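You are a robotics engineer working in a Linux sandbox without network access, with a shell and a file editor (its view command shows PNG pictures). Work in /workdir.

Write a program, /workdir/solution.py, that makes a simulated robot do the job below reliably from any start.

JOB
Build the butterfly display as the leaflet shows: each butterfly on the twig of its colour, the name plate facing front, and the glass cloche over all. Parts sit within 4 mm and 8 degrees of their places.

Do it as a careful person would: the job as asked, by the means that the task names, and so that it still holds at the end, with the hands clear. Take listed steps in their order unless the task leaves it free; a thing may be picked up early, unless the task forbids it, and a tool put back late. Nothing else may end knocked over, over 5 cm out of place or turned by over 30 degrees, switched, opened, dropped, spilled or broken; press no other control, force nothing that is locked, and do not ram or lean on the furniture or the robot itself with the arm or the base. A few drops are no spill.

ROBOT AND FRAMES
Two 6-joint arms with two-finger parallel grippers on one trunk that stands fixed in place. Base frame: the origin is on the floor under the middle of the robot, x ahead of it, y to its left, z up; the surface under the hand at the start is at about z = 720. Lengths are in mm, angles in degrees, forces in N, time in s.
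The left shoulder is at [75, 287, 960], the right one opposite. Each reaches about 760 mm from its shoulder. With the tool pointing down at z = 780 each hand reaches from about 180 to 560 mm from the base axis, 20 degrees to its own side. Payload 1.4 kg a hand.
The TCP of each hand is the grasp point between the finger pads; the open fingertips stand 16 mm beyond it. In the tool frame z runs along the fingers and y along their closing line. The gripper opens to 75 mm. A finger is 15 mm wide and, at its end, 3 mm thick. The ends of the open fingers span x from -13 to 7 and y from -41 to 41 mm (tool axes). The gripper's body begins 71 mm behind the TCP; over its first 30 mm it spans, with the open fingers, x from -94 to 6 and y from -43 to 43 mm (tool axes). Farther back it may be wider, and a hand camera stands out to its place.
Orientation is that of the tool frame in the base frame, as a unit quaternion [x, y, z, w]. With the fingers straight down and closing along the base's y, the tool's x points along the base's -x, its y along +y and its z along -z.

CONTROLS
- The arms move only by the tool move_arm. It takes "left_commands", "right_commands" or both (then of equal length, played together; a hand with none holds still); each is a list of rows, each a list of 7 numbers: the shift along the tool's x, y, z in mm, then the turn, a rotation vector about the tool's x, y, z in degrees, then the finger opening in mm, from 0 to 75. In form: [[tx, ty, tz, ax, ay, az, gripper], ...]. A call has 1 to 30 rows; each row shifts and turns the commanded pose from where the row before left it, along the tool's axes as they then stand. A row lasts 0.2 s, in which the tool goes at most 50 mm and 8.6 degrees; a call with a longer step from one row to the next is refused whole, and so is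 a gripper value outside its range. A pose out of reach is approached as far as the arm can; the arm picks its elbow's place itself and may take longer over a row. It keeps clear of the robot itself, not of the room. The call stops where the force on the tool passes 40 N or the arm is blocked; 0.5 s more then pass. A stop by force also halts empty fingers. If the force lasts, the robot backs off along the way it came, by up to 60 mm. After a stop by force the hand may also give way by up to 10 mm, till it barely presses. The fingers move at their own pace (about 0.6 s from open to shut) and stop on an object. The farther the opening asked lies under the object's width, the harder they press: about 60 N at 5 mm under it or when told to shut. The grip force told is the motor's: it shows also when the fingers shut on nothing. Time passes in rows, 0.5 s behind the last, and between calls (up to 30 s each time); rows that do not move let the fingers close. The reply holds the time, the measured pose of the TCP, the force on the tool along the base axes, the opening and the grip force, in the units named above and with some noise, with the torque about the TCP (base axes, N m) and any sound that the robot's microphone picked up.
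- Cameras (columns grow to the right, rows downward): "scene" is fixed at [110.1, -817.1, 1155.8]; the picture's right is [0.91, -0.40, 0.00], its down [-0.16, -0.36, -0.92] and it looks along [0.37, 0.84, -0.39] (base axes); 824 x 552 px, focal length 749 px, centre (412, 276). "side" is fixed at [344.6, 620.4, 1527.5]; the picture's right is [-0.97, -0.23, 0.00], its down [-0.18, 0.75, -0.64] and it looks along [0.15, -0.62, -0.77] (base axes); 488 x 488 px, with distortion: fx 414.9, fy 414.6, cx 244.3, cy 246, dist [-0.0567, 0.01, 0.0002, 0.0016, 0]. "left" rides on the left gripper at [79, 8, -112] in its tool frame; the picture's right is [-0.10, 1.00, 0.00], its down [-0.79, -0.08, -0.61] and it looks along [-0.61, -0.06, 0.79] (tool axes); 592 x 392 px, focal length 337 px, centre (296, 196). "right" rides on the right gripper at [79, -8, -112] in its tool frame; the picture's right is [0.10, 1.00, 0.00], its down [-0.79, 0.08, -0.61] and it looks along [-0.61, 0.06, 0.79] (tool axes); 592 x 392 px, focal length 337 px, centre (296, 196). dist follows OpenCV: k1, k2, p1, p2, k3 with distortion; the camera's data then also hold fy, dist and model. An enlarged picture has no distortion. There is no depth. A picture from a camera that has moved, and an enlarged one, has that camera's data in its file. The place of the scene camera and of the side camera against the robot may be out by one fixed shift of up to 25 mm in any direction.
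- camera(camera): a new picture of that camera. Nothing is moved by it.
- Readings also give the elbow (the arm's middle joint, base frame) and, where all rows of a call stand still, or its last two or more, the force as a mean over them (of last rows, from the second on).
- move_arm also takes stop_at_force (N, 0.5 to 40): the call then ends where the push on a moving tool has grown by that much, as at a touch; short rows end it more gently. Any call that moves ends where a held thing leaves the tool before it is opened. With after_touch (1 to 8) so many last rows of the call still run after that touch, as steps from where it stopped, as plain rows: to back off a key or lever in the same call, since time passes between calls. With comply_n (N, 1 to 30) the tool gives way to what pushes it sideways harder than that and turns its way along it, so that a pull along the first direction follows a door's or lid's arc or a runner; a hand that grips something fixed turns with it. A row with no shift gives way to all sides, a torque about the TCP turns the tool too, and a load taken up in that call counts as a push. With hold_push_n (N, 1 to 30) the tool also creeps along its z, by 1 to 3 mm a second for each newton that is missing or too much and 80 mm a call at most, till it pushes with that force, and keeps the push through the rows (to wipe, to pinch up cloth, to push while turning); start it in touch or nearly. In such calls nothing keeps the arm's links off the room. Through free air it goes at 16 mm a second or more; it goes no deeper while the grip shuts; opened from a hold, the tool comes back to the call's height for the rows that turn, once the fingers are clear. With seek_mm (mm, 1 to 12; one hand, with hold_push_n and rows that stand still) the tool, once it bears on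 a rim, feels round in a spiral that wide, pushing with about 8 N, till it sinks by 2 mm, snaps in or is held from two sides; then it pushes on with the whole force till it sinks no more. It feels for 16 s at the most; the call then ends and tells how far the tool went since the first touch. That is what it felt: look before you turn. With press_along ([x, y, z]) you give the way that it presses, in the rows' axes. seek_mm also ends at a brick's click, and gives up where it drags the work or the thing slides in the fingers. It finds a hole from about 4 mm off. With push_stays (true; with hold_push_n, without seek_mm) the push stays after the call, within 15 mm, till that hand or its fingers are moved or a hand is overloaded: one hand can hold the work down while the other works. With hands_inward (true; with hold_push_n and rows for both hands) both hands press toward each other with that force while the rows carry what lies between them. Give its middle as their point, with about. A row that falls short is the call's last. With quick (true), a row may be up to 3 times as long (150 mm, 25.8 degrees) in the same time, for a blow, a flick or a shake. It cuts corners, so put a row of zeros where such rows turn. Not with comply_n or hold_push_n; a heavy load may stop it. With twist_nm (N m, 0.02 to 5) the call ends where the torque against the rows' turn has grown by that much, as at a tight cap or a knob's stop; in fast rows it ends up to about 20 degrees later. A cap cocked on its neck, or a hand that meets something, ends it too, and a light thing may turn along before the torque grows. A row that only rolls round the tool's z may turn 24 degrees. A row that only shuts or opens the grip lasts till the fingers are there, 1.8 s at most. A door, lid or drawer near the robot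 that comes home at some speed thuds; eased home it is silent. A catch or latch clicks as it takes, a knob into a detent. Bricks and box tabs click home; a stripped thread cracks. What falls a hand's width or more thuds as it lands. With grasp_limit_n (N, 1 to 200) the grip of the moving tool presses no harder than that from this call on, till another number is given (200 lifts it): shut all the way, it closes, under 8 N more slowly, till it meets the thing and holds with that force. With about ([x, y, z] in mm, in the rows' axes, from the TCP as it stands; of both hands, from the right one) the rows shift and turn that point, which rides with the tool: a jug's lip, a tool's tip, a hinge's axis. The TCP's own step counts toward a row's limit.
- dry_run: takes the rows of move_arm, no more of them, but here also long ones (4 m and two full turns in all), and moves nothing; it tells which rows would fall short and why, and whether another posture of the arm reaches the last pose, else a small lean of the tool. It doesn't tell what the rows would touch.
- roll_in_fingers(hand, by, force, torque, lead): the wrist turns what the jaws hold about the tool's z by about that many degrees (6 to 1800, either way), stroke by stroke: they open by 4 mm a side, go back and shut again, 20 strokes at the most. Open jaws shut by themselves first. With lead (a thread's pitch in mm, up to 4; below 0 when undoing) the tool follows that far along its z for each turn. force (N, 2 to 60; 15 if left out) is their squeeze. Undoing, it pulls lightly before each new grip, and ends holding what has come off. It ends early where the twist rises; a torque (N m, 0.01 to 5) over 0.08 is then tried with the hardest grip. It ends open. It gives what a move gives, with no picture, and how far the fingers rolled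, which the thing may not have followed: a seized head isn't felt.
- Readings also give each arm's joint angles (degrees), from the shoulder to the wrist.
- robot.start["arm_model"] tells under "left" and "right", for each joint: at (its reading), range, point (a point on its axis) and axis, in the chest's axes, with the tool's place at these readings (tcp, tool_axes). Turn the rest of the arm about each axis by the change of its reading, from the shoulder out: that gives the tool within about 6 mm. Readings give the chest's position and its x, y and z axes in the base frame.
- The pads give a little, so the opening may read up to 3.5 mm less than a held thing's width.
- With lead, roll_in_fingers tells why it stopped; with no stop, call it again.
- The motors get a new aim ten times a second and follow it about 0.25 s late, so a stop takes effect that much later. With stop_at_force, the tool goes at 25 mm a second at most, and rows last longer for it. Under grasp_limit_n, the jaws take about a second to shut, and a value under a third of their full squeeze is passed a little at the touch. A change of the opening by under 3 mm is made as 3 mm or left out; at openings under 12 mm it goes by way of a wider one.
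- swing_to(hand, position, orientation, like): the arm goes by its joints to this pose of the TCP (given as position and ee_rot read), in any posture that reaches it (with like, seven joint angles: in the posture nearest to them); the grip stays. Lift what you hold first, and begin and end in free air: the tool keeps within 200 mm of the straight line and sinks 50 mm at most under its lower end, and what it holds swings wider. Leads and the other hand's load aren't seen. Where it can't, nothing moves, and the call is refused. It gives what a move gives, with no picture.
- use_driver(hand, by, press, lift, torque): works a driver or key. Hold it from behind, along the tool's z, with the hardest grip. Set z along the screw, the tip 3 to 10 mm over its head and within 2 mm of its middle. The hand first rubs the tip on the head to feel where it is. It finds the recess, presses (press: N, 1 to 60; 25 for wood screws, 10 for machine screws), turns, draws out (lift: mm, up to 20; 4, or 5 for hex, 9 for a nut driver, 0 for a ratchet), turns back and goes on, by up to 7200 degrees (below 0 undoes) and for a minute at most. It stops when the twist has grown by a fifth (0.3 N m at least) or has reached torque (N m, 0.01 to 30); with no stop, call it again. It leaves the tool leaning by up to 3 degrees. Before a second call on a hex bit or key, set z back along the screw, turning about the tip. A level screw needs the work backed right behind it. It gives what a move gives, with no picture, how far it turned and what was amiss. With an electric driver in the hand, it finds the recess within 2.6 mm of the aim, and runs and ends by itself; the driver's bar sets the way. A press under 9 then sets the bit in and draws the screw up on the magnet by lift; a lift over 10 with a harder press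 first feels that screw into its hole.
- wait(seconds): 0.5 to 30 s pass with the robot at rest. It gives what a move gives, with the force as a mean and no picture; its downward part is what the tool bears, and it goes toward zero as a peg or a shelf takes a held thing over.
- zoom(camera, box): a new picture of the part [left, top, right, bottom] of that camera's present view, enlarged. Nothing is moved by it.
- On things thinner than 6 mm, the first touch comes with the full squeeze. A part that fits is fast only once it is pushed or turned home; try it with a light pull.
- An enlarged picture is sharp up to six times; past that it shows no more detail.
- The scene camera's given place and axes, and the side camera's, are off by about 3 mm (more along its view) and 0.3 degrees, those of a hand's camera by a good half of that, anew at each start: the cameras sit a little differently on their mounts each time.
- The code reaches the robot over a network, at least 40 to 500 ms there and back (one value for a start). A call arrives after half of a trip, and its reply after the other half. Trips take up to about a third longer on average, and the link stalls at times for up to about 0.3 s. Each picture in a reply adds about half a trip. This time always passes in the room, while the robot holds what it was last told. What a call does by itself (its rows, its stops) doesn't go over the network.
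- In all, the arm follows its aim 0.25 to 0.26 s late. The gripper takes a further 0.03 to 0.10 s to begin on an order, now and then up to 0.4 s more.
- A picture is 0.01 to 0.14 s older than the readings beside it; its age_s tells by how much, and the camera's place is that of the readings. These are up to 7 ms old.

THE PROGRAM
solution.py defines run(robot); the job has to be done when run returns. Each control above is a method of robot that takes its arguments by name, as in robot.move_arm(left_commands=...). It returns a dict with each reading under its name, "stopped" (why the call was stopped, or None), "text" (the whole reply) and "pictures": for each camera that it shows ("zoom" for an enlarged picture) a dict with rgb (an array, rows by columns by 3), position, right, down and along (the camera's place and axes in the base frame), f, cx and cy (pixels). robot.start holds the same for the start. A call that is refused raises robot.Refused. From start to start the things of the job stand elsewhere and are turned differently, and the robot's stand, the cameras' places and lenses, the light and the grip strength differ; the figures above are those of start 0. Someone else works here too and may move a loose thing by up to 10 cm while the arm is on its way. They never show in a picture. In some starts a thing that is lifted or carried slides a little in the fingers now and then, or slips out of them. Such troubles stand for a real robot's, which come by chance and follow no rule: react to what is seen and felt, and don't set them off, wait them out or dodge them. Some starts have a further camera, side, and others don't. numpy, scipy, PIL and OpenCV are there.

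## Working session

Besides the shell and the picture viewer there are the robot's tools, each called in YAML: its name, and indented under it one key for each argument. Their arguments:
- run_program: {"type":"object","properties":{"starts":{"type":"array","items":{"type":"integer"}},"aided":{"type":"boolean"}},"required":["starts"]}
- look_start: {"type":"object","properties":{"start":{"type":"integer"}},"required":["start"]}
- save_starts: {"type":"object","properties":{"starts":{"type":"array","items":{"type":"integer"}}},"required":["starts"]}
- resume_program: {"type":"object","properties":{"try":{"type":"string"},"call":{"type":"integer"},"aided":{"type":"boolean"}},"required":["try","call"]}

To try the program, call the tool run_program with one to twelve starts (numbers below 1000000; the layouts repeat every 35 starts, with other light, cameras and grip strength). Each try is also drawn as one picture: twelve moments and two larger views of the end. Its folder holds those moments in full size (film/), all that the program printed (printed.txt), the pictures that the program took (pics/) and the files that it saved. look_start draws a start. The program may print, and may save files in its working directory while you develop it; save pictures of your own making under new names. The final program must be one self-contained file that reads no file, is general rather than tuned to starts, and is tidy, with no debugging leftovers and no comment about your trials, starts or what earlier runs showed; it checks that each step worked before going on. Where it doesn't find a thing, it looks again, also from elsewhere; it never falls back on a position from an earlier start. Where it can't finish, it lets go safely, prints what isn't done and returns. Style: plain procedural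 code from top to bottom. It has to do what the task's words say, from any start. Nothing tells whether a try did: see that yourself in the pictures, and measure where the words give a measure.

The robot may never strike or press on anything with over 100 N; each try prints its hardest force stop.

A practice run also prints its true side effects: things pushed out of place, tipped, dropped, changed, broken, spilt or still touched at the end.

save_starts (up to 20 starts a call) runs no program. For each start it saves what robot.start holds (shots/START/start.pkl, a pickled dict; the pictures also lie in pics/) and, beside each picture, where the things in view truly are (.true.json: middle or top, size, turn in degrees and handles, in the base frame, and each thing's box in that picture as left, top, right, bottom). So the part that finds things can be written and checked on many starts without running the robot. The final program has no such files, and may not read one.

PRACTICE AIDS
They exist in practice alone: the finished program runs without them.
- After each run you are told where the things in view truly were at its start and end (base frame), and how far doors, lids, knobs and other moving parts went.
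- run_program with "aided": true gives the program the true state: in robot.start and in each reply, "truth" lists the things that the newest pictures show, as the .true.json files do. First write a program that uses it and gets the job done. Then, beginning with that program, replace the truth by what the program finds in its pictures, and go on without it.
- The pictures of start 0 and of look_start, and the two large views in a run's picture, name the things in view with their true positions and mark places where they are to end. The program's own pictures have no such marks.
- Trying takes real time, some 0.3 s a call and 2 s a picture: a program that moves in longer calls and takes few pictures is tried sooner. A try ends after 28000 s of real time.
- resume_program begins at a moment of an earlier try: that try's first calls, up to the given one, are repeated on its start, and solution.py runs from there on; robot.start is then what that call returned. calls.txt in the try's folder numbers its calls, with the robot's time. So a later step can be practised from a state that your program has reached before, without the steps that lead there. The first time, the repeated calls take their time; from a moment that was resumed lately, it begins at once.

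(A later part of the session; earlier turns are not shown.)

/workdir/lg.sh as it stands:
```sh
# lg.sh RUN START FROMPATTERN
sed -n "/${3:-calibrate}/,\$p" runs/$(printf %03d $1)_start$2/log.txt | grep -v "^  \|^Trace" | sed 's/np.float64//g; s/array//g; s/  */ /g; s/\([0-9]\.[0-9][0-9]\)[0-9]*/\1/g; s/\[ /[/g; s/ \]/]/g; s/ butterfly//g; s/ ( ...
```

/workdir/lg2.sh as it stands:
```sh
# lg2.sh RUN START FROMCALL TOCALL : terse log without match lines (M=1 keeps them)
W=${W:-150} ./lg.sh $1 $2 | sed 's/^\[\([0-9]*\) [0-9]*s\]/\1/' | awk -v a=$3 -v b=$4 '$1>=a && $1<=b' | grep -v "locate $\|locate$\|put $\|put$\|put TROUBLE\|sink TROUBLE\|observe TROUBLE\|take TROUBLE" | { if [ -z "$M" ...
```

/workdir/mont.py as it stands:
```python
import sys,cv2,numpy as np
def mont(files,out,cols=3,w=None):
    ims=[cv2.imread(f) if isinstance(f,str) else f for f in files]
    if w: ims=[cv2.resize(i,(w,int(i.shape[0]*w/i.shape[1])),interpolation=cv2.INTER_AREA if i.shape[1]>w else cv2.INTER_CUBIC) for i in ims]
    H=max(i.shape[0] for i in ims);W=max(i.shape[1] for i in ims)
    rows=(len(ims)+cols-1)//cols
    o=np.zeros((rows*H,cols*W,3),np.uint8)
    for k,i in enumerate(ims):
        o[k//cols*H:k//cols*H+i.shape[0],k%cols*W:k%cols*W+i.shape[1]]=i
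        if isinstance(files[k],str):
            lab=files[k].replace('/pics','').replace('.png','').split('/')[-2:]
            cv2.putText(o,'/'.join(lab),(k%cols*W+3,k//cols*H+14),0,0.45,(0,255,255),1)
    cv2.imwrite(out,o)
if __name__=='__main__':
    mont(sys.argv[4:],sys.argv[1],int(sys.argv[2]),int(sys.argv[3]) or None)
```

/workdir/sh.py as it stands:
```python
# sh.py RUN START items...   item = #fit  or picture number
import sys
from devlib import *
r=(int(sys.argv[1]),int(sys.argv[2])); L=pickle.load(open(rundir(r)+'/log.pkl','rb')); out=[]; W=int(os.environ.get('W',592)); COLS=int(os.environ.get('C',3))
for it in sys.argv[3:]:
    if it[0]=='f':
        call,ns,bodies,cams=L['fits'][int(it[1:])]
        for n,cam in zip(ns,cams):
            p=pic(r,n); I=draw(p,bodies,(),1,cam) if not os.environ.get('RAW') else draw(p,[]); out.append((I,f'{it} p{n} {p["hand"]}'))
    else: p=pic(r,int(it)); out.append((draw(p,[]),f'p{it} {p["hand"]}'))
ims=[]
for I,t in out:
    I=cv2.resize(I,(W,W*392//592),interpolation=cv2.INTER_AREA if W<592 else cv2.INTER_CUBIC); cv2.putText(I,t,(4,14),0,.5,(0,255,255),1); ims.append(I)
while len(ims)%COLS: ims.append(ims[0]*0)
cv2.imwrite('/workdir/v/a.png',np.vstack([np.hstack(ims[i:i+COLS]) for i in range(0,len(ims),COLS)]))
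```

View /workdir/runs/025_start11/film.png

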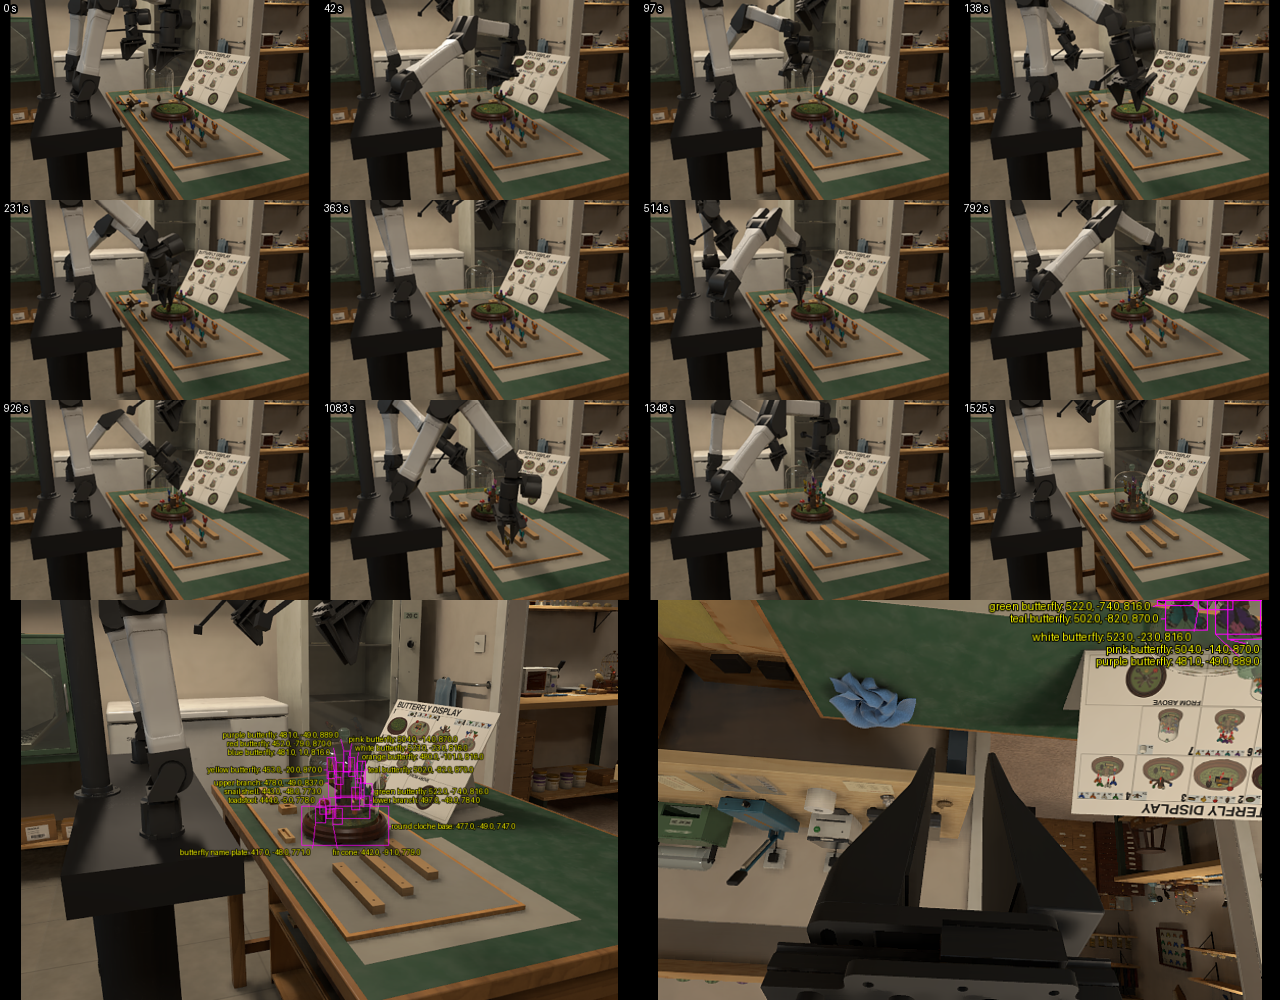

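```bash
cd /workdir && W=200 M=1 ./lg2.sh 25 14 125 181; cat mvs.py | head -30
```

```text
129 match #14 [125, 127, 129] snail [-69.6 281.7 -35.3 11. 4.1 -89.8] d[-1.4 -2. 0.2 -4.8 5.8 1.] r0.83 s0.82
129 is_seated snail False [-36.7 279.1 -26.8 0. 0. -90.1]
129 plan snail merit -5 left [-1 1 18] y130 p30
132 match #15 [132] snail [-70.9 280.1 -35.2 0.1 0.1 -90.1] d[-0.1 1. 0.3 0.2 0. -0.] r0.69 s0.66
134 match #16 [134] snail [-71.2 280.1 -35.1 0.1 0.1 -90.1] d[-0.2 0.1 -0. -0. -0. -0.] r0.68 s0.64
134 is_seated snail False [-37.1 280.1 -26.5 0.1 0.1 -90.1]
140 ! left stopped in row 2 (left hand): the force on the tool passed its limit at 46 N (the readings are from after the stop); the commanded pose is now the measured one []
144 take width 20.3
151 registered #17 [150, 151] base s0.93 tilt 0.0 yaw 0.0 [-0.8 -0.7 -0.1] [-1.6 -0.3 -0.3]
151 fit_held #18 s0.72 d[-0.9 0.6 -0.2 11.9 19. 0.2]
151 observe off [-1. 4. 20.2 12.6 19.4 -0.2] drift [-0.8 -0.6 -0.2]
151 PRINT snail: it has turned in the fingers; trying again
152 plan snail merit -1 left [-5 3 18] y132 p8
157 registered #19 [156, 157] base s0.94 tilt 0.0 yaw 0.0 [-1. -0.1 -0.1] [0.7 -0.5 0.8]
157 fit_held #20 s0.76 d[3.2 -0.9 1.7 6.7 -5.4 0.1]
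157 observe off [3.6 -2. 22.8 6.3 -5.6 0.] drift [-1. -0.1 -0.1]
161 registered #21 [160, 161] base s0.91 tilt 0.0 yaw 0.0 [-1.1 -1.4 -0.] [0.7 -0.5 0.9]
161 fit_held #22 s0.82 d[0. -0.5 1. 0.9 0.2 0.]
161 observe off [1.6 -0.7 13.9 0.7 -0.2 -0.3] drift [-1.1 -1.4 -0.1]
167 registered #23 [166, 167] base s0.94 tilt 0.0 yaw 0.0 [-0.9 -1.5 0.] [0.7 -0.5 0.8]
167 fit_held #24 s0.81 d[0.1 -0.2 0.2 -0. -0.2 -0.1]
167 observe off [-0.4 0.5 13. -0.2 0.2 -0.1] drift [-0.9 -1.4 -0.1]
179 PRINT snail: it does not go in; trying again
180 PRINT snail: a pose is out of the left arm's reach
180 PRINT Stopped: a pose is out of the left arm's reach.
180 set_down TROUBLE there is no place to set it down
180 PRINT The left hand is not clear: there is no place to set it down.
181 PRINT Not done: snail, toadstool, name plate, lower branch, blue, white, green, orange, upper branch, pink, yellow, purple, teal, red, cloche.
181 PRINT calls 181 robot time 305 real 360 cpu 63 rss 490
# mvs.py RUN START from to : tool readings per move
exec(open('/workdir/devlib.py').read())
r=tuple(map(int,sys.argv[1:3])); a,b=map(int,sys.argv[3:5])
L=pickle.load(open(rundir(r)+'/log.pkl','rb')); ns=numbers(r); m=meta(r,[n for n in ns if n<=a][-1])
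for call,h,k,rep,cmd in L['moves']:
    if a<=call<=b:
        arm=m['arms'][h]; j=joints_for(h,reading_of(rep,h)); jc=joints_for(h,cmd); T=true_tool(arm,j); Tc=true_tool(arm,jc)
        print(call,h[0],len(k[h+'_commands']),'cmd',Tc[:3,3].round(1),'at',T[:3,3].round(1),'z',T[:3,2].round(2),'lag',(jc-j).round(2),'F',np.round(rep[h+'_contact_force']).astype(int),'w',rep[h+'_width'],rep['stopped'] or '')
```

```bash
cd /workdir && export OMP_NUM_THREADS=1; python3 mvs.py 25 14 130 146; python3 mvs.py 25 14 162 181; python3 sh.py 25 14 f14 f15 f16 f18
```

```text
130 l 23 cmd [-93.8 261.6  31.9] at [-91.6 258.2  36.6] z [ 0.38  0.32 -0.87] lag [ 0.    0.43  0.92 -0.98  0.48 -0.05] F [1 0 1] w 33.9 
131 l 3 cmd [-93.9 265.8  29.7] at [-92.3 262.   33. ] z [ 0.38  0.32 -0.87] lag [ 0.37  0.15  0.84 -0.82  0.07  0.21] F [1 0 0] w 33.9 
133 l 5 cmd [-85.4 274.1   8.8] at [-83.8 270.5  14.3] z [ 0.38  0.32 -0.87] lag [ 0.54  0.62  0.86 -1.4  -0.28  0.45] F [-2 -1  3] w 33.9 
135 l 4 cmd [-79.9 278.7  -4.1] at [-76.3 273.9  11.2] z [ 0.41  0.34 -0.85] lag [ 1.73  2.18  1.17 -2.99 -2.61  1.18] F [-8 -4 11] w 33.9 
136 l 4 cmd [-81.5 279.5 -11.7] at [-75.6 274.5  10.5] z [ 0.41  0.34 -0.84] lag [ 2.61  3.33  1.22 -3.69 -4.6   1.41] F [-12  -7  16] w 33.9 
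137 l 4 cmd [-82.  282.3 -26.1] at [-62.1 276.3   5.3] z [ 0.43  0.34 -0.84] lag [ 2.82  4.44  1.73 -2.59 -7.16  1.26] F [-11  -6  20] w 33.9 
138 l 5 cmd [-94.2 283.  -32.8] at [-62.7 277.1   4.6] z [ 0.43  0.34 -0.84] lag [ 2.96  5.21  2.12 -1.55 -9.27  0.81] F [-13  -8  25] w 33.9 
139 l 5 cmd [-105.2  282.8  -38.3] at [-63.7 277.7   3.9] z [ 0.42  0.34 -0.84] lag [  2.98   5.78   2.87  -1.45 -11.09   0.33] F [-13 -10  27] w 33.9 
140 l 4 cmd [-115.5  282.2  -43.1] at [-70.  280.7 -10.8] z [ 0.38  0.32 -0.87] lag [ 1.6   4.14  3.11  0.   -9.98 -0.2 ] F [ 2 -1 -2] w 33.9 stopped in row 2 (left hand): the force on the tool passed its limit at 46 N (the readings are from after the stop); the commanded pose is now the measured one
141 l 4 cmd [-74.5 277.9  -4.7] at [-75.2 275.8  -4.5] z [ 0.37  0.31 -0.87] lag [-0.06  0.02  0.31 -0.54  0.84  0.26] F [ 0  0 -2] w 33.9 
142 l 2 cmd [-74.5 277.9  -4.7] at [-76.5 276.2  -4.4] z [ 0.38  0.32 -0.87] lag [ 0.15  0.14  0.1  -0.58  0.58  0.25] F [0 0 0] w 20.3 
143 l 5 cmd [-72.7 277.   12.2] at [-75.5 275.8  11.1] z [ 0.38  0.32 -0.87] lag [ 0.19 -0.1  -0.02 -0.39  0.48  0.16] F [0 0 0] w 20.3 
144 l 4 cmd [-73.8 277.5  31.6] at [-76.6 276.4  31. ] z [ 0.38  0.31 -0.87] lag [ 0.13  0.25 -0.43  0.11  0.57 -0.13] F [ 0  0 -1] w 20.3 
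145 r 15 cmd [ -48.8 -197.6  382.3] at [ -50.3 -194.6  379.9] z [ 0.62  0.04 -0.78] lag [-1.01  0.47 -0.93  0.34  0.94 -0.29] F [ 0 -1  0] w 31.6 
146 l 30 cmd [-32.    5.8  48.8] at [-30.6   0.2  90. ] z [-0.14 -0.5  -0.85] lag [ 0.1   4.78  0.1  -1.39  0.5   0.01] F [-6  6  0] w 20.3 
162 l 3 cmd [-24.1   8.2  32.6] at [-26.6   4.1  37.5] z [ 0.07  0.09 -0.99] lag [ 0.35 -0.9   2.9  -1.9   0.5  -0.  ] F [ 6 -7  1] w 20.3 
163 l 4 cmd [-25.9  11.3  24.9] at [-27.9   7.8  30.7] z [ 0.05  0.1  -0.99] lag [ 0.28 -0.51  2.31 -1.6   0.44 -0.14] F [-3  2  1] w 20.3 
164 l 3 cmd [-25.6   9.7  27.1] at [-27.5   6.6  32.2] z [ 0.05  0.09 -0.99] lag [ 0.22 -0.11  1.35 -0.93  0.48 -0.22] F [-1  2  0] w 20.3 
165 l 3 cmd [-26.    9.2  28. ] at [-27.6   6.4  33. ] z [ 0.05  0.1  -0.99] lag [ 0.2  -1.15  3.4  -2.15  0.39 -0.24] F [-3  4  0] w 20.3 
168 l 3 cmd [-25.8   7.6  30.6] at [-28.3   6.6  32.6] z [ 0.05  0.09 -0.99] lag [ 0.11  1.03 -1.65  0.76  0.51 -0.38] F [-1  2  0] w 20.3 
169 l 3 cmd [-27.1   8.5  24. ] at [-28.2   6.2  30.6] z [ 0.05  0.09 -0.99] lag [ 0.06  1.38 -1.32  0.62  0.61 -0.44] F [ 0 -1  1] w 20.3 
170 l 3 cmd [-27.    8.5  16.2] at [-28.1   6.1  30.3] z [ 0.05  0.09 -0.99] lag [ 0.07  1.75 -0.32 -0.59  0.55 -0.43] F [ 1 -1  4] w 20.3 
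171 l 3 cmd [-26.8   7.8  13.4] at [-28.3   5.9  30.1] z [ 0.05  0.09 -0.99] lag [ 0.05  1.69  0.38 -1.42  0.6  -0.44] F [1 0 3] w 20.3 
172 l 4 cmd [-26.9   8.2  25.2] at [-28.8   6.5  31. ] z [ 0.05  0.09 -0.99] lag [ 0.11  1.1  -0.95  0.24  0.53 -0.46] F [-2  0  0] w 20.3 
173 l 3 cmd [-26.9   7.8  24.5] at [-28.9   6.2  31. ] z [ 0.05  0.09 -0.99] lag [ 0.07  1.33 -1.25  0.33  0.63 -0.51] F [-2  2  0] w 20.3 
174 l 3 cmd [-26.5   7.6  24.2] at [-28.9   6.2  31. ] z [ 0.05  0.09 -0.99] lag [ 0.09  1.72 -1.97  0.67  0.63 -0.49] F [-2  2  0] w 20.3 
175 l 3 cmd [-26.2   7.5  23.9] at [-28.1   5.6  30.5] z [ 0.05  0.09 -0.99] lag [ 0.12  1.33 -1.23  0.36  0.52 -0.34] F [-3  3  0] w 20.3 
176 l 3 cmd [-25.9   6.3  20.4] at [-28.6   5.   30.3] z [ 0.05  0.09 -0.99] lag [ 0.14 -0.08  2.35 -2.35  0.52 -0.42] F [-1  3  2] w 20.3 
177 l 3 cmd [-26.3   6.9  15.1] at [-29.1   4.6  29.9] z [ 0.05  0.08 -1.  ] lag [ 0.18  1.59  0.14 -1.23  0.65 -0.3 ] F [-8  9  4] w 20.3 
178 l 4 cmd [-26.2   7.5  23.9] at [-28.4   5.5  30.5] z [ 0.05  0.09 -0.99] lag [ 0.15  1.59 -1.74  0.62  0.53 -0.29] F [0 0 2] w 20.3 
179 l 3 cmd [-26.2   7.5  23.9] at [-28.4   5.5  30.5] z [ 0.05  0.09 -0.99] lag [ 0.15  1.59 -1.74  0.62  0.53 -0.29] F [0 0 1] w 20.3 
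180 l 5 cmd [-26.3   7.8  39.9] at [-28.3   6.3  44. ] z [ 0.05  0.09 -0.99] lag [ 0.09  1.88 -2.92  1.37  0.58 -0.34] F [ 0 -1  0] w 20.3 
181 r 13 cmd [ -48.8 -196.6  382.3] at [ -49.6 -192.8  379.2] z [ 0.62  0.04 -0.78] lag [-1.02  0.17 -0.76  0.21  0.74 -0.57] F [ 0 -1 -2] w 31.6 
```

View /workdir/v/a.png

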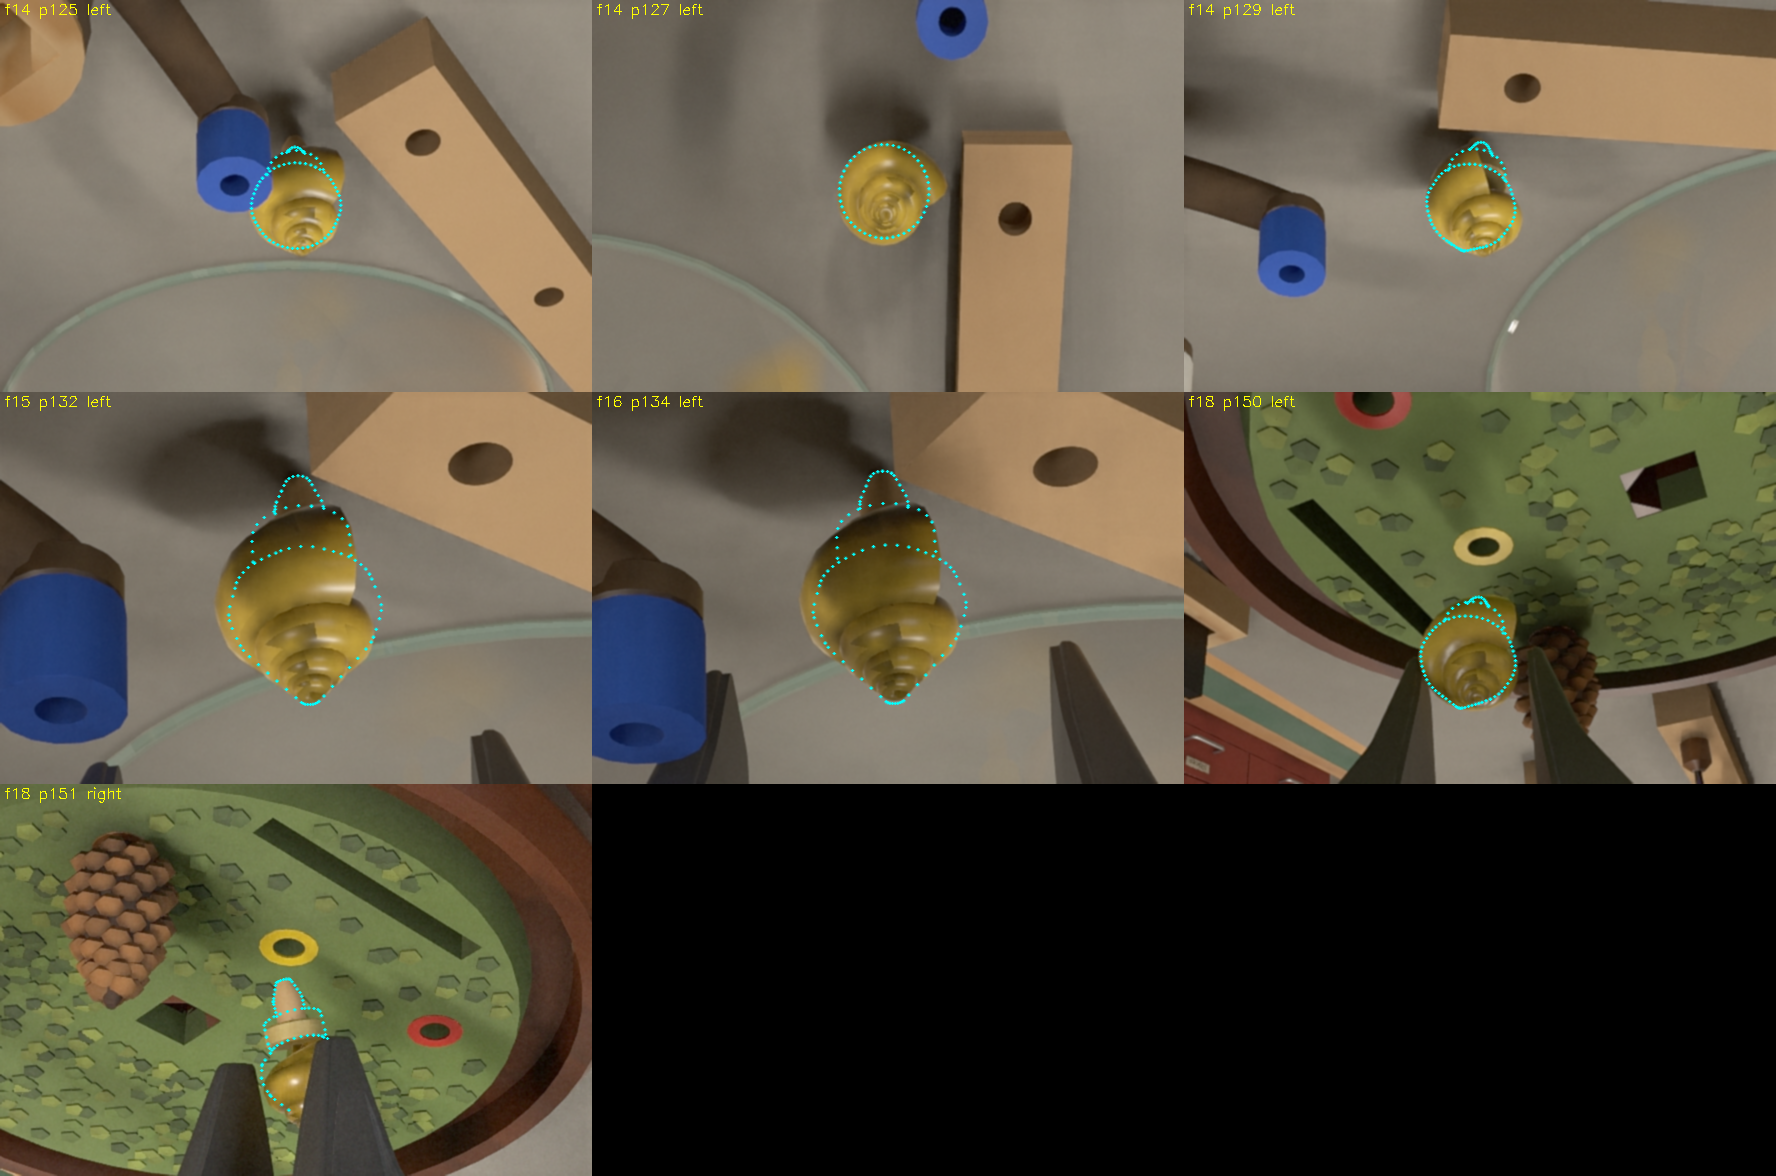

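```bash
cd /workdir && export OMP_NUM_THREADS=1; for s in 4 11 14 21 22 24; do grep -E "cloche" runs/025_start$s/log.txt | head -1| cut -c1-200; done; python3 sh.py 25 14 51 53 59 61 63 65 78 80 82 2>&1 | tail -3; ls runs/025_start14/ | head -70 | tr '\n' ' '; W=150 ./lg2.sh 25 14 75 124
```

```text
[63 108s] match #0 [49, 51, 53, 55, 57, 59, 61, 63] cloche [ 56.7 352.  -36.7   0.1   0.3   0. ] d[ 0.9  0.4 -0.3  0.1  0.3  0. ] r0.69 s0.86 (0.5s)
[63 115s] match #0 [49, 51, 53, 55, 57, 59, 61, 63] cloche [ 60.3 353.6 -35.9   0.    0.2   0. ] d[ 3.4  1.7 -0.3  0.   0.2  0. ] r0.57 s0.78 (1.2s)
[68 107s] match #0 [54, 56, 58, 60, 62, 64, 66, 68] cloche [ 59.1 351.6 -37.   -0.    0.2   0. ] d[ 1.8  0.1 -0.9 -0.   0.2  0. ] r0.58 s0.76 (0.4s)
[63 100s] match #0 [49, 51, 53, 55, 57, 59, 61, 63] cloche [ 56.4 352.4 -37.1  -0.    0.2  -0. ] d[ 2.   0.7 -0.9 -0.   0.2 -0. ] r0.57 s0.82 (1.0s)
[63 94s] match #0 [49, 51, 53, 55, 57, 59, 61, 63] cloche [ 57.7 350.5 -37.5  -0.1   0.4   0. ] d[ 2.6  0.3 -1.  -0.1  0.4  0. ] r0.58 s0.78 (0.4s)
[63 90s] match #0 [49, 51, 53, 55, 57, 59, 61, 63] cloche [ 56.9 352.4 -37.    0.1   0.2   0. ] d[ 1.2  0.5 -0.7  0.1  0.2  0. ] r0.62 s0.82 (0.4s)
    m=pickle.load(open(f'{rundir(r)}/p{n:04d}.pkl','rb'))
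                  ~~~~^^^^^^^^^^^^^^^^^^^^^^^^^^^^^^^^^^
FileNotFoundError: [Errno 2] No such file or directory: '/workdir/runs/025_start14/p0053.pkl'
calls.txt cp0080.pkl cp0123.pkl film film.png log.pkl log.txt p0004.pkl p0004.png p0005.pkl p0005.png p0008.pkl p0008.png p0009.pkl p0009.png p0012.pkl p0012.png p0014.pkl p0014.png p0016.pkl p0016.png p0018.pkl p0018.png p0020.pkl p0020.png p0022.pkl p0022.png p0024.pkl p0024.png p0026.pkl p0026.png p0028.pkl p0028.png p0030.pkl p0030.png p0033.pkl p0033.png p0035.pkl p0035.png p0037.pkl p0037.png p0039.pkl p0039.png p0041.pkl p0041.png p0043.pkl p0043.png p0045.pkl p0045.png p0047.pkl p0047.png p0049.pkl p0049.png p0051.pkl p0051.png p0054.pkl p0054.png p0056.pkl p0056.png p0058.pkl p0058.png p0060.pkl p0060.png p0062.pkl p0062.png p0064.pkl p0064.png p0066.pkl p0066.png p0068.pkl 80 guesses lower branch [0.78 0.77 0.77 0.75 0.2] (([-68., 190., -0.]), 'tilt 1')
80 guesses upper branch [0.79 0.79 0.19 0.14 0.12] (([139., 196., -2.]), 'tilt 0')
80 guesses name plate [0.75] (([-139., -0., -20.]), 'tilt 2')
80 guesses green [0.78 0.11 0.1 0.1 0.09] (([55., -140., -3.]), 'tilt 1')
80 guesses white [0.83 0.51 0.48 0.47 0.35] (([-95., -305., -3.]), 'tilt 0')
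80 guesses orange [0.72 0.13 0.1 0.1 0.09] (([55., -290., -3.]), 'tilt 1')
80 guesses blue [0.75 0.12 0.1 0.1 0.09] (([-20., -260., -3.]), 'tilt 1')
80 guesses purple [0.78 0.12 0.1 0.1 0.09] (([-20., -185., -3.]), 'tilt 1')
80 guesses teal [0.79 0.13 0.1 0.1 0.1] (([-20., -335., -3.]), 'tilt 1')
80 guesses pink [0.81 0.17 0.13 0.1 0.1] (([-95., -230., -3.]), 'tilt 1')
80 guesses red [0.75 0.13 0.11 0.1 0.09] (([55., -215., -3.]), 'tilt 1')
80 guesses yellow [0.8 0.14 0.12 0.1 0.09] (([-95., -380., -2.]), 'tilt 1')
80 guesses toadstool [0.81 0.39 0.29] (([-94., 529., -37.]), 'tilt 77')
80 guesses snail [0.8 0.7 0.62 0.62 0.44] (([-71., 280., -21.]), 'tilt 18')
80 guesses fir cone [0.87 0.86 0.84 0.55 0.54] (([-147., 225., -15.]), 'tilt 3')
80 ===== fir cone
86 is_seated fir cone False [-112.9 268.6 -26.4 0. 0. -31.5]
86 plan fir cone merit 2 right [0 1 20] y90 p10
91 is_seated fir cone False [-114. 267.4 -27.6 0.1 -0.1 -31.5]
99 take width 19.7
103 ! left None ["left hand out of reach, approached as far as the arm can: row 12 (row 12: the arm would meet the robot's body; short by 14.0 
105 #4 base s0.95 tilt 0.0 yaw 0.0
105 fit_held #5 s0.86 d[-0.8 0.5 0.7 0.5 0.8 -0.1]
105 off [0.1 -0.3 21.3 0.4 1.2 -0.2]
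111 #6 base s0.95 tilt 0.0 yaw 0.0
111 fit_held #7 s0.73 d[0. 0.1 0.5 0. -0.2 0.]
111 off [1.3 0.7 13.9 -0.1 -0.4 -0.1]
115 #8 base s0.89 tilt 0.0 yaw 0.0
115 fit_held #9 s0.80 d[-0.9 -3.8 1.8 -2.6 2.1 0.1]
115 off [-0.7 -3.3 4.3 -2.7 1.7 0.]
118 #10 base s0.91 tilt 0.0 yaw 0.0
118 fit_held #11 s0.81 d[0.7 -0.8 -1.2 -2.3 -1.2 -0.3]
118 off [0.3 -0.4 -0.5 -2.3 -1.7 -0.4]
118 sink [-0.2 0.2 0.6]
123 #12 base s0.88 tilt 0.0 yaw 0.0
123 is_seated fir cone True [-0. 0.1 -0.5 -0.3 -0.7 1.1]
123 ===== snail
```

```bash
cd /workdir && export OMP_NUM_THREADS=1; cat sh.py; cat devlib.py; ls runs/025_start14/film
```

```text
# sh.py RUN START items...   item = #fit  or picture number
import sys
from devlib import *
r=(int(sys.argv[1]),int(sys.argv[2])); L=pickle.load(open(rundir(r)+'/log.pkl','rb')); out=[]; W=int(os.environ.get('W',592)); COLS=int(os.environ.get('C',3))
for it in sys.argv[3:]:
    if it[0]=='f':
        call,ns,bodies,cams=L['fits'][int(it[1:])]
        for n,cam in zip(ns,cams):
            p=pic(r,n); I=draw(p,bodies,(),1,cam) if not os.environ.get('RAW') else draw(p,[]); out.append((I,f'{it} p{n} {p["hand"]}'))
    else: p=pic(r,int(it)); out.append((draw(p,[]),f'p{it} {p["hand"]}'))
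ims=[]
for I,t in out:
    I=cv2.resize(I,(W,W*392//592),interpolation=cv2.INTER_AREA if W<592 else cv2.INTER_CUBIC); cv2.putText(I,t,(4,14),0,.5,(0,255,255),1); ims.append(I)
while len(ims)%COLS: ims.append(ims[0]*0)
cv2.imwrite('/workdir/v/a.png',np.vstack([np.hstack(ims[i:i+COLS]) for i in range(0,len(ims),COLS)]))
# development helpers on top of the production modules
import glob,pickle,time,sys,os
sys.path.insert(0,'/workdir')
for f in sorted(glob.glob('/workdir/src/*.py')): exec(compile(open(f).read(),f,'exec'))
from mont import mont
np.set_printoptions(precision=2,suppress=True,linewidth=170)
def draw(picture,bodies,blockers=(),scale=1,cam=None,crop=None):
    p=dict(picture); p['pose']=picture['pose'] if cam is None else cam
    I=np.clip(np.maximum(np.exp(p['log'])-.04,0)[:,:,::-1]**.75*255,0,255).astype('u1'); I=cv2.resize(I,None,fx=scale,fy=scale,interpolation=cv2.INTER_CUBIC)
    for b in bodies:
        oth=[x for o in bodies if o is not b for x in placed_pieces(o['name'],o['pose'])]
        X=outline(p,b['name'],b['pose'],oth+list(blockers))[0]
        for u in (project(p,apply(b['pose'],X))+.5)*scale-.5: cv2.circle(I,tuple((u*4).astype(int)),4,(255,255,0),-1,cv2.LINE_AA,2)
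    return I
def old(run):
    import meas
    out={}
    for n,p in meas.loadc(run).items():
        if p['cam'] not in HANDS: continue
        w=p['last'][p['cam']+'_width']
        out[n]=lambda p=p,w=w:picture_from(dict(p,rgb=meas.img(p)),p['T'],np.ones(3),[(a,p['tool'][p['cam']]@b) for a,b in hand_pieces(w)[:8]])
    return out
def show(pose): return np.r_[pose[:3,3],turn_of(pose)]
_ALL=[*FINGERS[-1],*FINGERS[1],*PALM,*ARM_PIECES.values()]
def rundir(r): return glob.glob(f'/workdir/runs/{r:03d}_*')[0] if isinstance(r,int) else f'/workdir/runs/{r[0]:03d}_start{r[1]}'
def numbers(r): return sorted(int(f[-8:-4]) for f in glob.glob(rundir(r)+'/p[0-9]*.pkl'))
def meta(r,n):
    m=pickle.load(open(f'{rundir(r)}/p{n:04d}.pkl','rb'))
    for a in m['arms'].values(): a.setdefault('lead',np.zeros(2))
    return m
def pic(r,n,balance=None):
    m=meta(r,n); rgb=cv2.imread(f'{rundir(r)}/p{n:04d}.png')[:,:,::-1]
    p=picture_from(dict(m['shot'],rgb=rgb),m['pose'],m['point'],m['arms'][m['hand']]['balance'] if balance is None else balance,[(_ALL[i],inv(m['pose'])@b) for i,b in m['blockers'][:8]],[(_ALL[i],b) for i,b in m['blockers'][8:]]); p.update(n=n,hand=m['hand']); return p
def true_base(s):
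    import json
    b=[x for x in json.load(open(glob.glob(f'/workdir/shots/{s}/pics/*scene.true.json')[0]))['things'] if 'base' in x['name']][0]
    return shift(*b['centre'][:2],765)@spin(2,b['yaw']+90)
00_0s.png
01_18s.png
02_40s.png
03_51s.png
04_73s.png
05_92s.png
06_113s.png
07_169s.png
08_200s.png
09_230s.png
10_272s.png
11_305s.png
```

View /workdir/runs/025_start14/film.png

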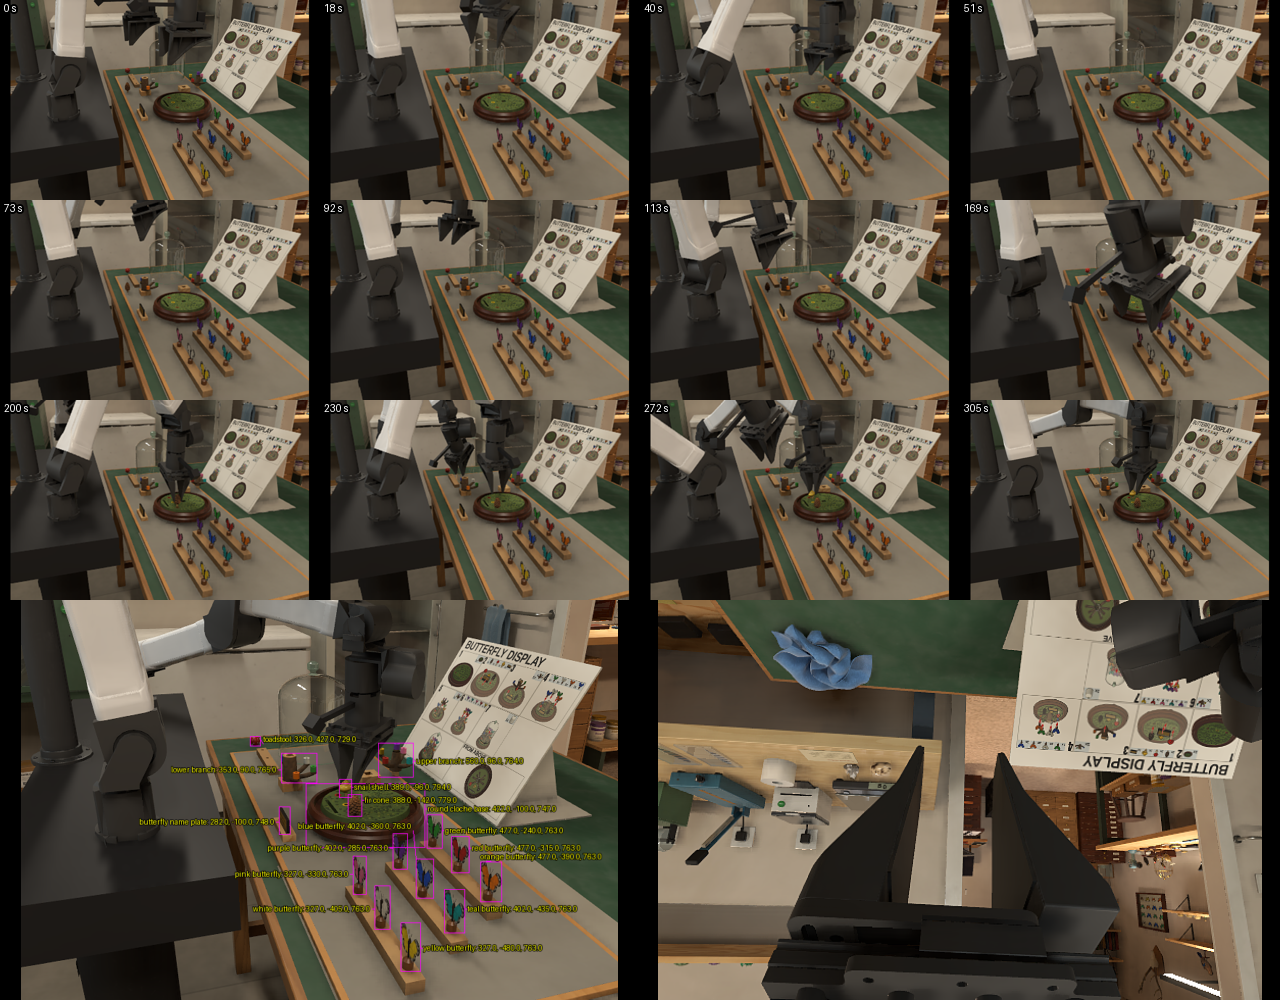

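```bash
cd /workdir && export OMP_NUM_THREADS=1; sed -i "s/'lag',(jc-j).round(2),/'lag',(jc-j).round(1),'j',j.round().astype(int),/" mvs.py; python3 mvs.py 25 14 146 162 | cut -c1-200; W=170 M=1 ./lg2.sh 25 22 118 222
```

```text
146 l 30 cmd [-33.3   4.7  48.7] at [-32.   -0.9  90. ] z [-0.14 -0.5  -0.85] lag [ 0.1  4.8  0.1 -1.4  0.5  0. ] j [-46  49  64  50 -28  62] F [-6  6  0] w 20.3 
147 l 2 cmd [-33.3   4.7  48.7] at [-35.2   2.   54.3] z [-0.18 -0.47 -0.87] lag [ 0.2  0.5  0.2 -0.3  0.5  0. ] j [-46  53  64  49 -28  62] F [-3  3  0] w 20.3 
148 l 4 cmd [-31.7  10.   35.7] at [-34.4   4.9  42.5] z [-0.18 -0.47 -0.87] lag [ 0.4  0.6  0.2 -0.2  0.5  0.1] j [-46  54  66  47 -28  62] F [0 0 1] w 20.3 
149 r 8 cmd [-205.4 -132.4  200.8] at [-207.6 -134.9  199.7] z [ 0.45  0.32 -0.83] lag [ 0.2  0.7 -0.3 -0.5  0.3  0.1] j [ 19 -48 139  55   7 -14] F [0 2 2] w 31.6 
152 l 5 cmd [-30.2   8.3  52.3] at [-33.7   6.8  52.1] z [-0.18 -0.47 -0.87] lag [ 0.2  0.  -0.1 -0.1  0.5 -0.1] j [-45  53  65  48 -28  62] F [ 1 -2 -1] w 20.3 
153 l 23 cmd [-33.8   5.4  49.4] at [-36.1   4.1  53.7] z [ 0.17 -0.01 -0.98] lag [ 0.1  0.8 -0.6  0.1  0.6  0.1] j [-48  55  60  58   6 -88] F [ 2 -2  0] w 20.3 
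154 l 4 cmd [-31.7   6.9  38. ] at [-34.    4.6  43.7] z [ 0.17 -0.   -0.98] lag [ 0.2  0.7  0.  -0.4  0.5  0.2] j [-48  56  60  57   6 -88] F [-3  2  0] w 20.3 
155 r 9 cmd [-102.8 -234.9  159.2] at [-106.  -235.6  160. ] z [ 0.21  0.65 -0.73] lag [ 0.1  0.9 -0.5 -0.1  0.5  0. ] j [ -25    0  120   66   40 -101] F [-1  2 -1] w 31.6 
158 l 9 cmd [-26.4   7.3  29.7] at [-29.2   4.9  35.3] z [ 0.06  0.09 -0.99] lag [ 0.2  1.  -0.9  0.2  0.6 -0.1] j [-47  72  30  79   5 -87] F [-8  7  0] w 20.3 
159 l 3 cmd [-25.6   7.6  28.8] at [-28.6   5.1  34.1] z [ 0.06  0.09 -0.99] lag [ 0.2  1.3 -1.4  0.5  0.7 -0.1] j [-47  72  31  78   5 -87] F [-1 -1  0] w 20.3 
162 l 3 cmd [-24.1   8.2  32.6] at [-26.6   4.1  37.5] z [ 0.07  0.09 -0.99] lag [ 0.3 -0.9  2.9 -1.9  0.5 -0. ] j [-47  73  28  80   5 -87] F [ 6 -7  1] w 20.3 
118 registered #12 [117, 118] base s0.95 tilt 0.0 yaw 0.0 [-0.1 0.2 -0.3] [0.2 -0.2 0.5]
118 match #13 [117, 118] fir cone [-33.3 -42.9 -9.5 1.5 -0.8 3.2] d[0.7 0.1 -0.8 1.5 -0.8 3.2] r0.79 s0.80
118 is_seated fir cone True [0.7 0.1 -0.8 1.5 -0.8 3.2]
118 ===== snail
124 match #14 [120, 122, 124] snail [-215.4 303.2 -34.3 -11.7 90.7 -8.4] d[0.1 0.2 -0.9 -1.1 2.4 2.4] r0.68 s0.75
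124 guesses snail [0.77 0.65 0.62 0.57 0.55] (([-197., 304., -32.]), 'tilt 12')
124 is_seated snail False [-163.2 304. -38.5 0. -0. 57.5]
124 plan snail merit -2 right [1 2 17] y50 p30
127 match #15 [127] snail [-194.5 301.5 -50.5 0. 0. 57.6] d[2.7 -2.5 -3.3 -0. 0. 0.1] r0.82 s0.82
130 match #16 [130] snail [-194.7 302. -50.9 0. 0. 57.6] d[0. 0. 0. 0. 0. -0.] r0.00 s0.00
130 PRINT snail: it is no longer where it was
130 ===== snail
137 match #17 [133, 135, 137] snail [-199.5 301.7 -50.4 -3.1 12.9 62.7] d[-2.2 -2.3 -3.2 -8.5 9.3 5.4] r0.70 s0.71
137 guesses snail [0.65 0.63 0.58 0.56 0.54] (([-197., 302., -27.]), 'tilt 86')
137 is_seated snail False [-163.1 304.1 -42.1 0. -0. 63.]
137 plan snail merit -2 right [2 1 17] y40 p30
140 match #18 [140] snail [-195.7 303.4 -51.9 0. -0. 63.] d[1.4 -0.6 -1.1 0. -0. 0.] r0.85 s0.85
142 match #19 [142] snail [-195.8 303.6 -52. 0. -0. 63.] d[0. 0. 0. -0. 0. 0.] r0.00 s0.00
142 PRINT snail: it is no longer where it was
142 ===== snail
149 match #20 [145, 147, 149] snail [-196.6 302.9 -50.6 -4.2 1.5 63.2] d[0.5 -1.2 0.2 -4.1 -0.9 0.3] r0.70 s0.74
149 guesses snail [0.73 0.69 0.65 0.65 0.54] (([-200., 303., -36.]), 'tilt 79')
149 is_seated snail False [-181.1 302.3 -30.1 -9.6 78.5 -5.5]
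149 plan snail merit -16 left [2 1 19] y20 p60
151 match #21 [151] snail [-215. 303.5 -38.7 -9.4 78.5 -5.7] d[0.1 1.1 0.2 0.1 0. -0.2] r0.72 s0.64
153 match #22 [153] snail [-214.4 303.3 -38.2 -9.3 78.5 -5.7] d[0.6 -0.1 0.5 0. 0. -0.] r0.66 s0.59
153 is_seated snail False [-180.3 303.4 -29.9 -9.3 78.5 -5.7]
158 take width 21.2
163 registered #23 [162, 163] base s0.96 tilt 0.0 yaw 0.0 [-0.4 0.3 -0.5] [-0.5 0.4 1.1]
163 fit_held #24 s0.63 d[-0.9 0.1 0.1 0.3 3.2 -0.6]
163 observe off [-1. 0.9 19.2 0.5 3.6 -0.3] drift [-0.4 0.3 -0.6]
167 registered #25 [166, 167] base s0.83 tilt 0.0 yaw 0.0 [-0.2 -0.1 -0.8] [-0.6 0.2 1.2]
167 fit_held #26 s0.59 d[0. -0.4 0.3 -0.7 -0.4 -0.2]
167 observe off [0.1 -1.1 13.1 -0.7 -0.4 -0.4] drift [-0.1 -0.1 -0.8]
176 PRINT snail: it does not go in; trying again
178 plan snail merit -1 left [2 1 20] y21 p63
183 registered #27 [182, 183] base s0.93 tilt 0.0 yaw 0.0 [0.4 0.7 -0.3] [-0.1 0.1 0.2]
183 fit_held #28 s0.71 d[-2.2 -0.7 -0.3 -1.1 5.5 1.2]
183 observe off [-2.2 -0.8 21.4 -1.4 5.7 1.] drift [0.4 0.7 -0.4]
188 registered #29 [187, 188] base s0.90 tilt 0.0 yaw 0.0 [-0. -0.1 -1.2] [-0.3 0. 0.3]
188 fit_held #30 s0.75 d[-0.9 -0.7 -0. -2.2 0.9 -0.8]
188 observe off [-0.6 -0.9 12.2 -2.4 1.1 -0.6] drift [-0. -0.1 -1.3]
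192 registered #31 [191, 192] base s0.88 tilt 0.0 yaw 0.0 [0.1 -0.1 -1.2] [-0.3 0. 0.3]
192 fit_held #32 s0.77 d[-0.4 0. 0.7 0.8 2.8 0.]
192 observe off [-0.8 0.8 13.5 1.3 2.7 -0.1] drift [0. -0.1 -1.3]
196 registered #33 [195, 196] base s0.88 tilt 0.0 yaw 0.0 [-0. -0.1 -0.3] [-0.2 0.1 0.3]
196 PRINT snail: its own hand's camera does not make out the base; trying again
198 plan TROUBLE no grip reaches both the part and its seat
198 PRINT snail: no grip reaches both the part and its seat; trying again
199 plan TROUBLE no grip reaches both the part and its seat
199 PRINT snail: no grip reaches both the part and its seat; trying again
200 plan TROUBLE no grip reaches both the part and its seat
200 PRINT snail: no grip reaches both the part and its seat; trying again
201 plan TROUBLE no grip reaches both the part and its seat
201 PRINT snail: no grip reaches both the part and its seat; trying again
201 plan TROUBLE no grip reaches both the part and its seat
201 PRINT snail: no grip reaches both the part and its seat; trying again
208 set_down
208 ===== snail
215 match #34 [211, 213, 215] snail [-170.5 105.4 -28.4 -6.8 75.4 -23.8] d[-0.5 -5. 2.4 0.6 2.9 -7.] r0.23 s0.20
215 guesses snail [0.68 0.57 0.33 0.31 0.22] (([-144., 96., -28.]), 'tilt 78')
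215 is_seated snail False [-97.7 87.3 -22.9 -92.3 13.5 101.1]
215 plan snail merit -12 right [2 1 19] y20 p60
219 match #35 [219] snail [-131.8 87.4 -31.6 -92.3 13.5 101.1] d[-0.1 0.1 0. 0. 0. 0.] r0.00 s0.00
219 PRINT snail: it is no longer where it was
219 ===== toadstool
```

```bash
cd /workdir && export OMP_NUM_THREADS=1; W=440 C=4 python3 sh.py 25 22 f14 f15 f16 f20 f22 f28 f33 f35 213 215
```

```text
(no output)
```

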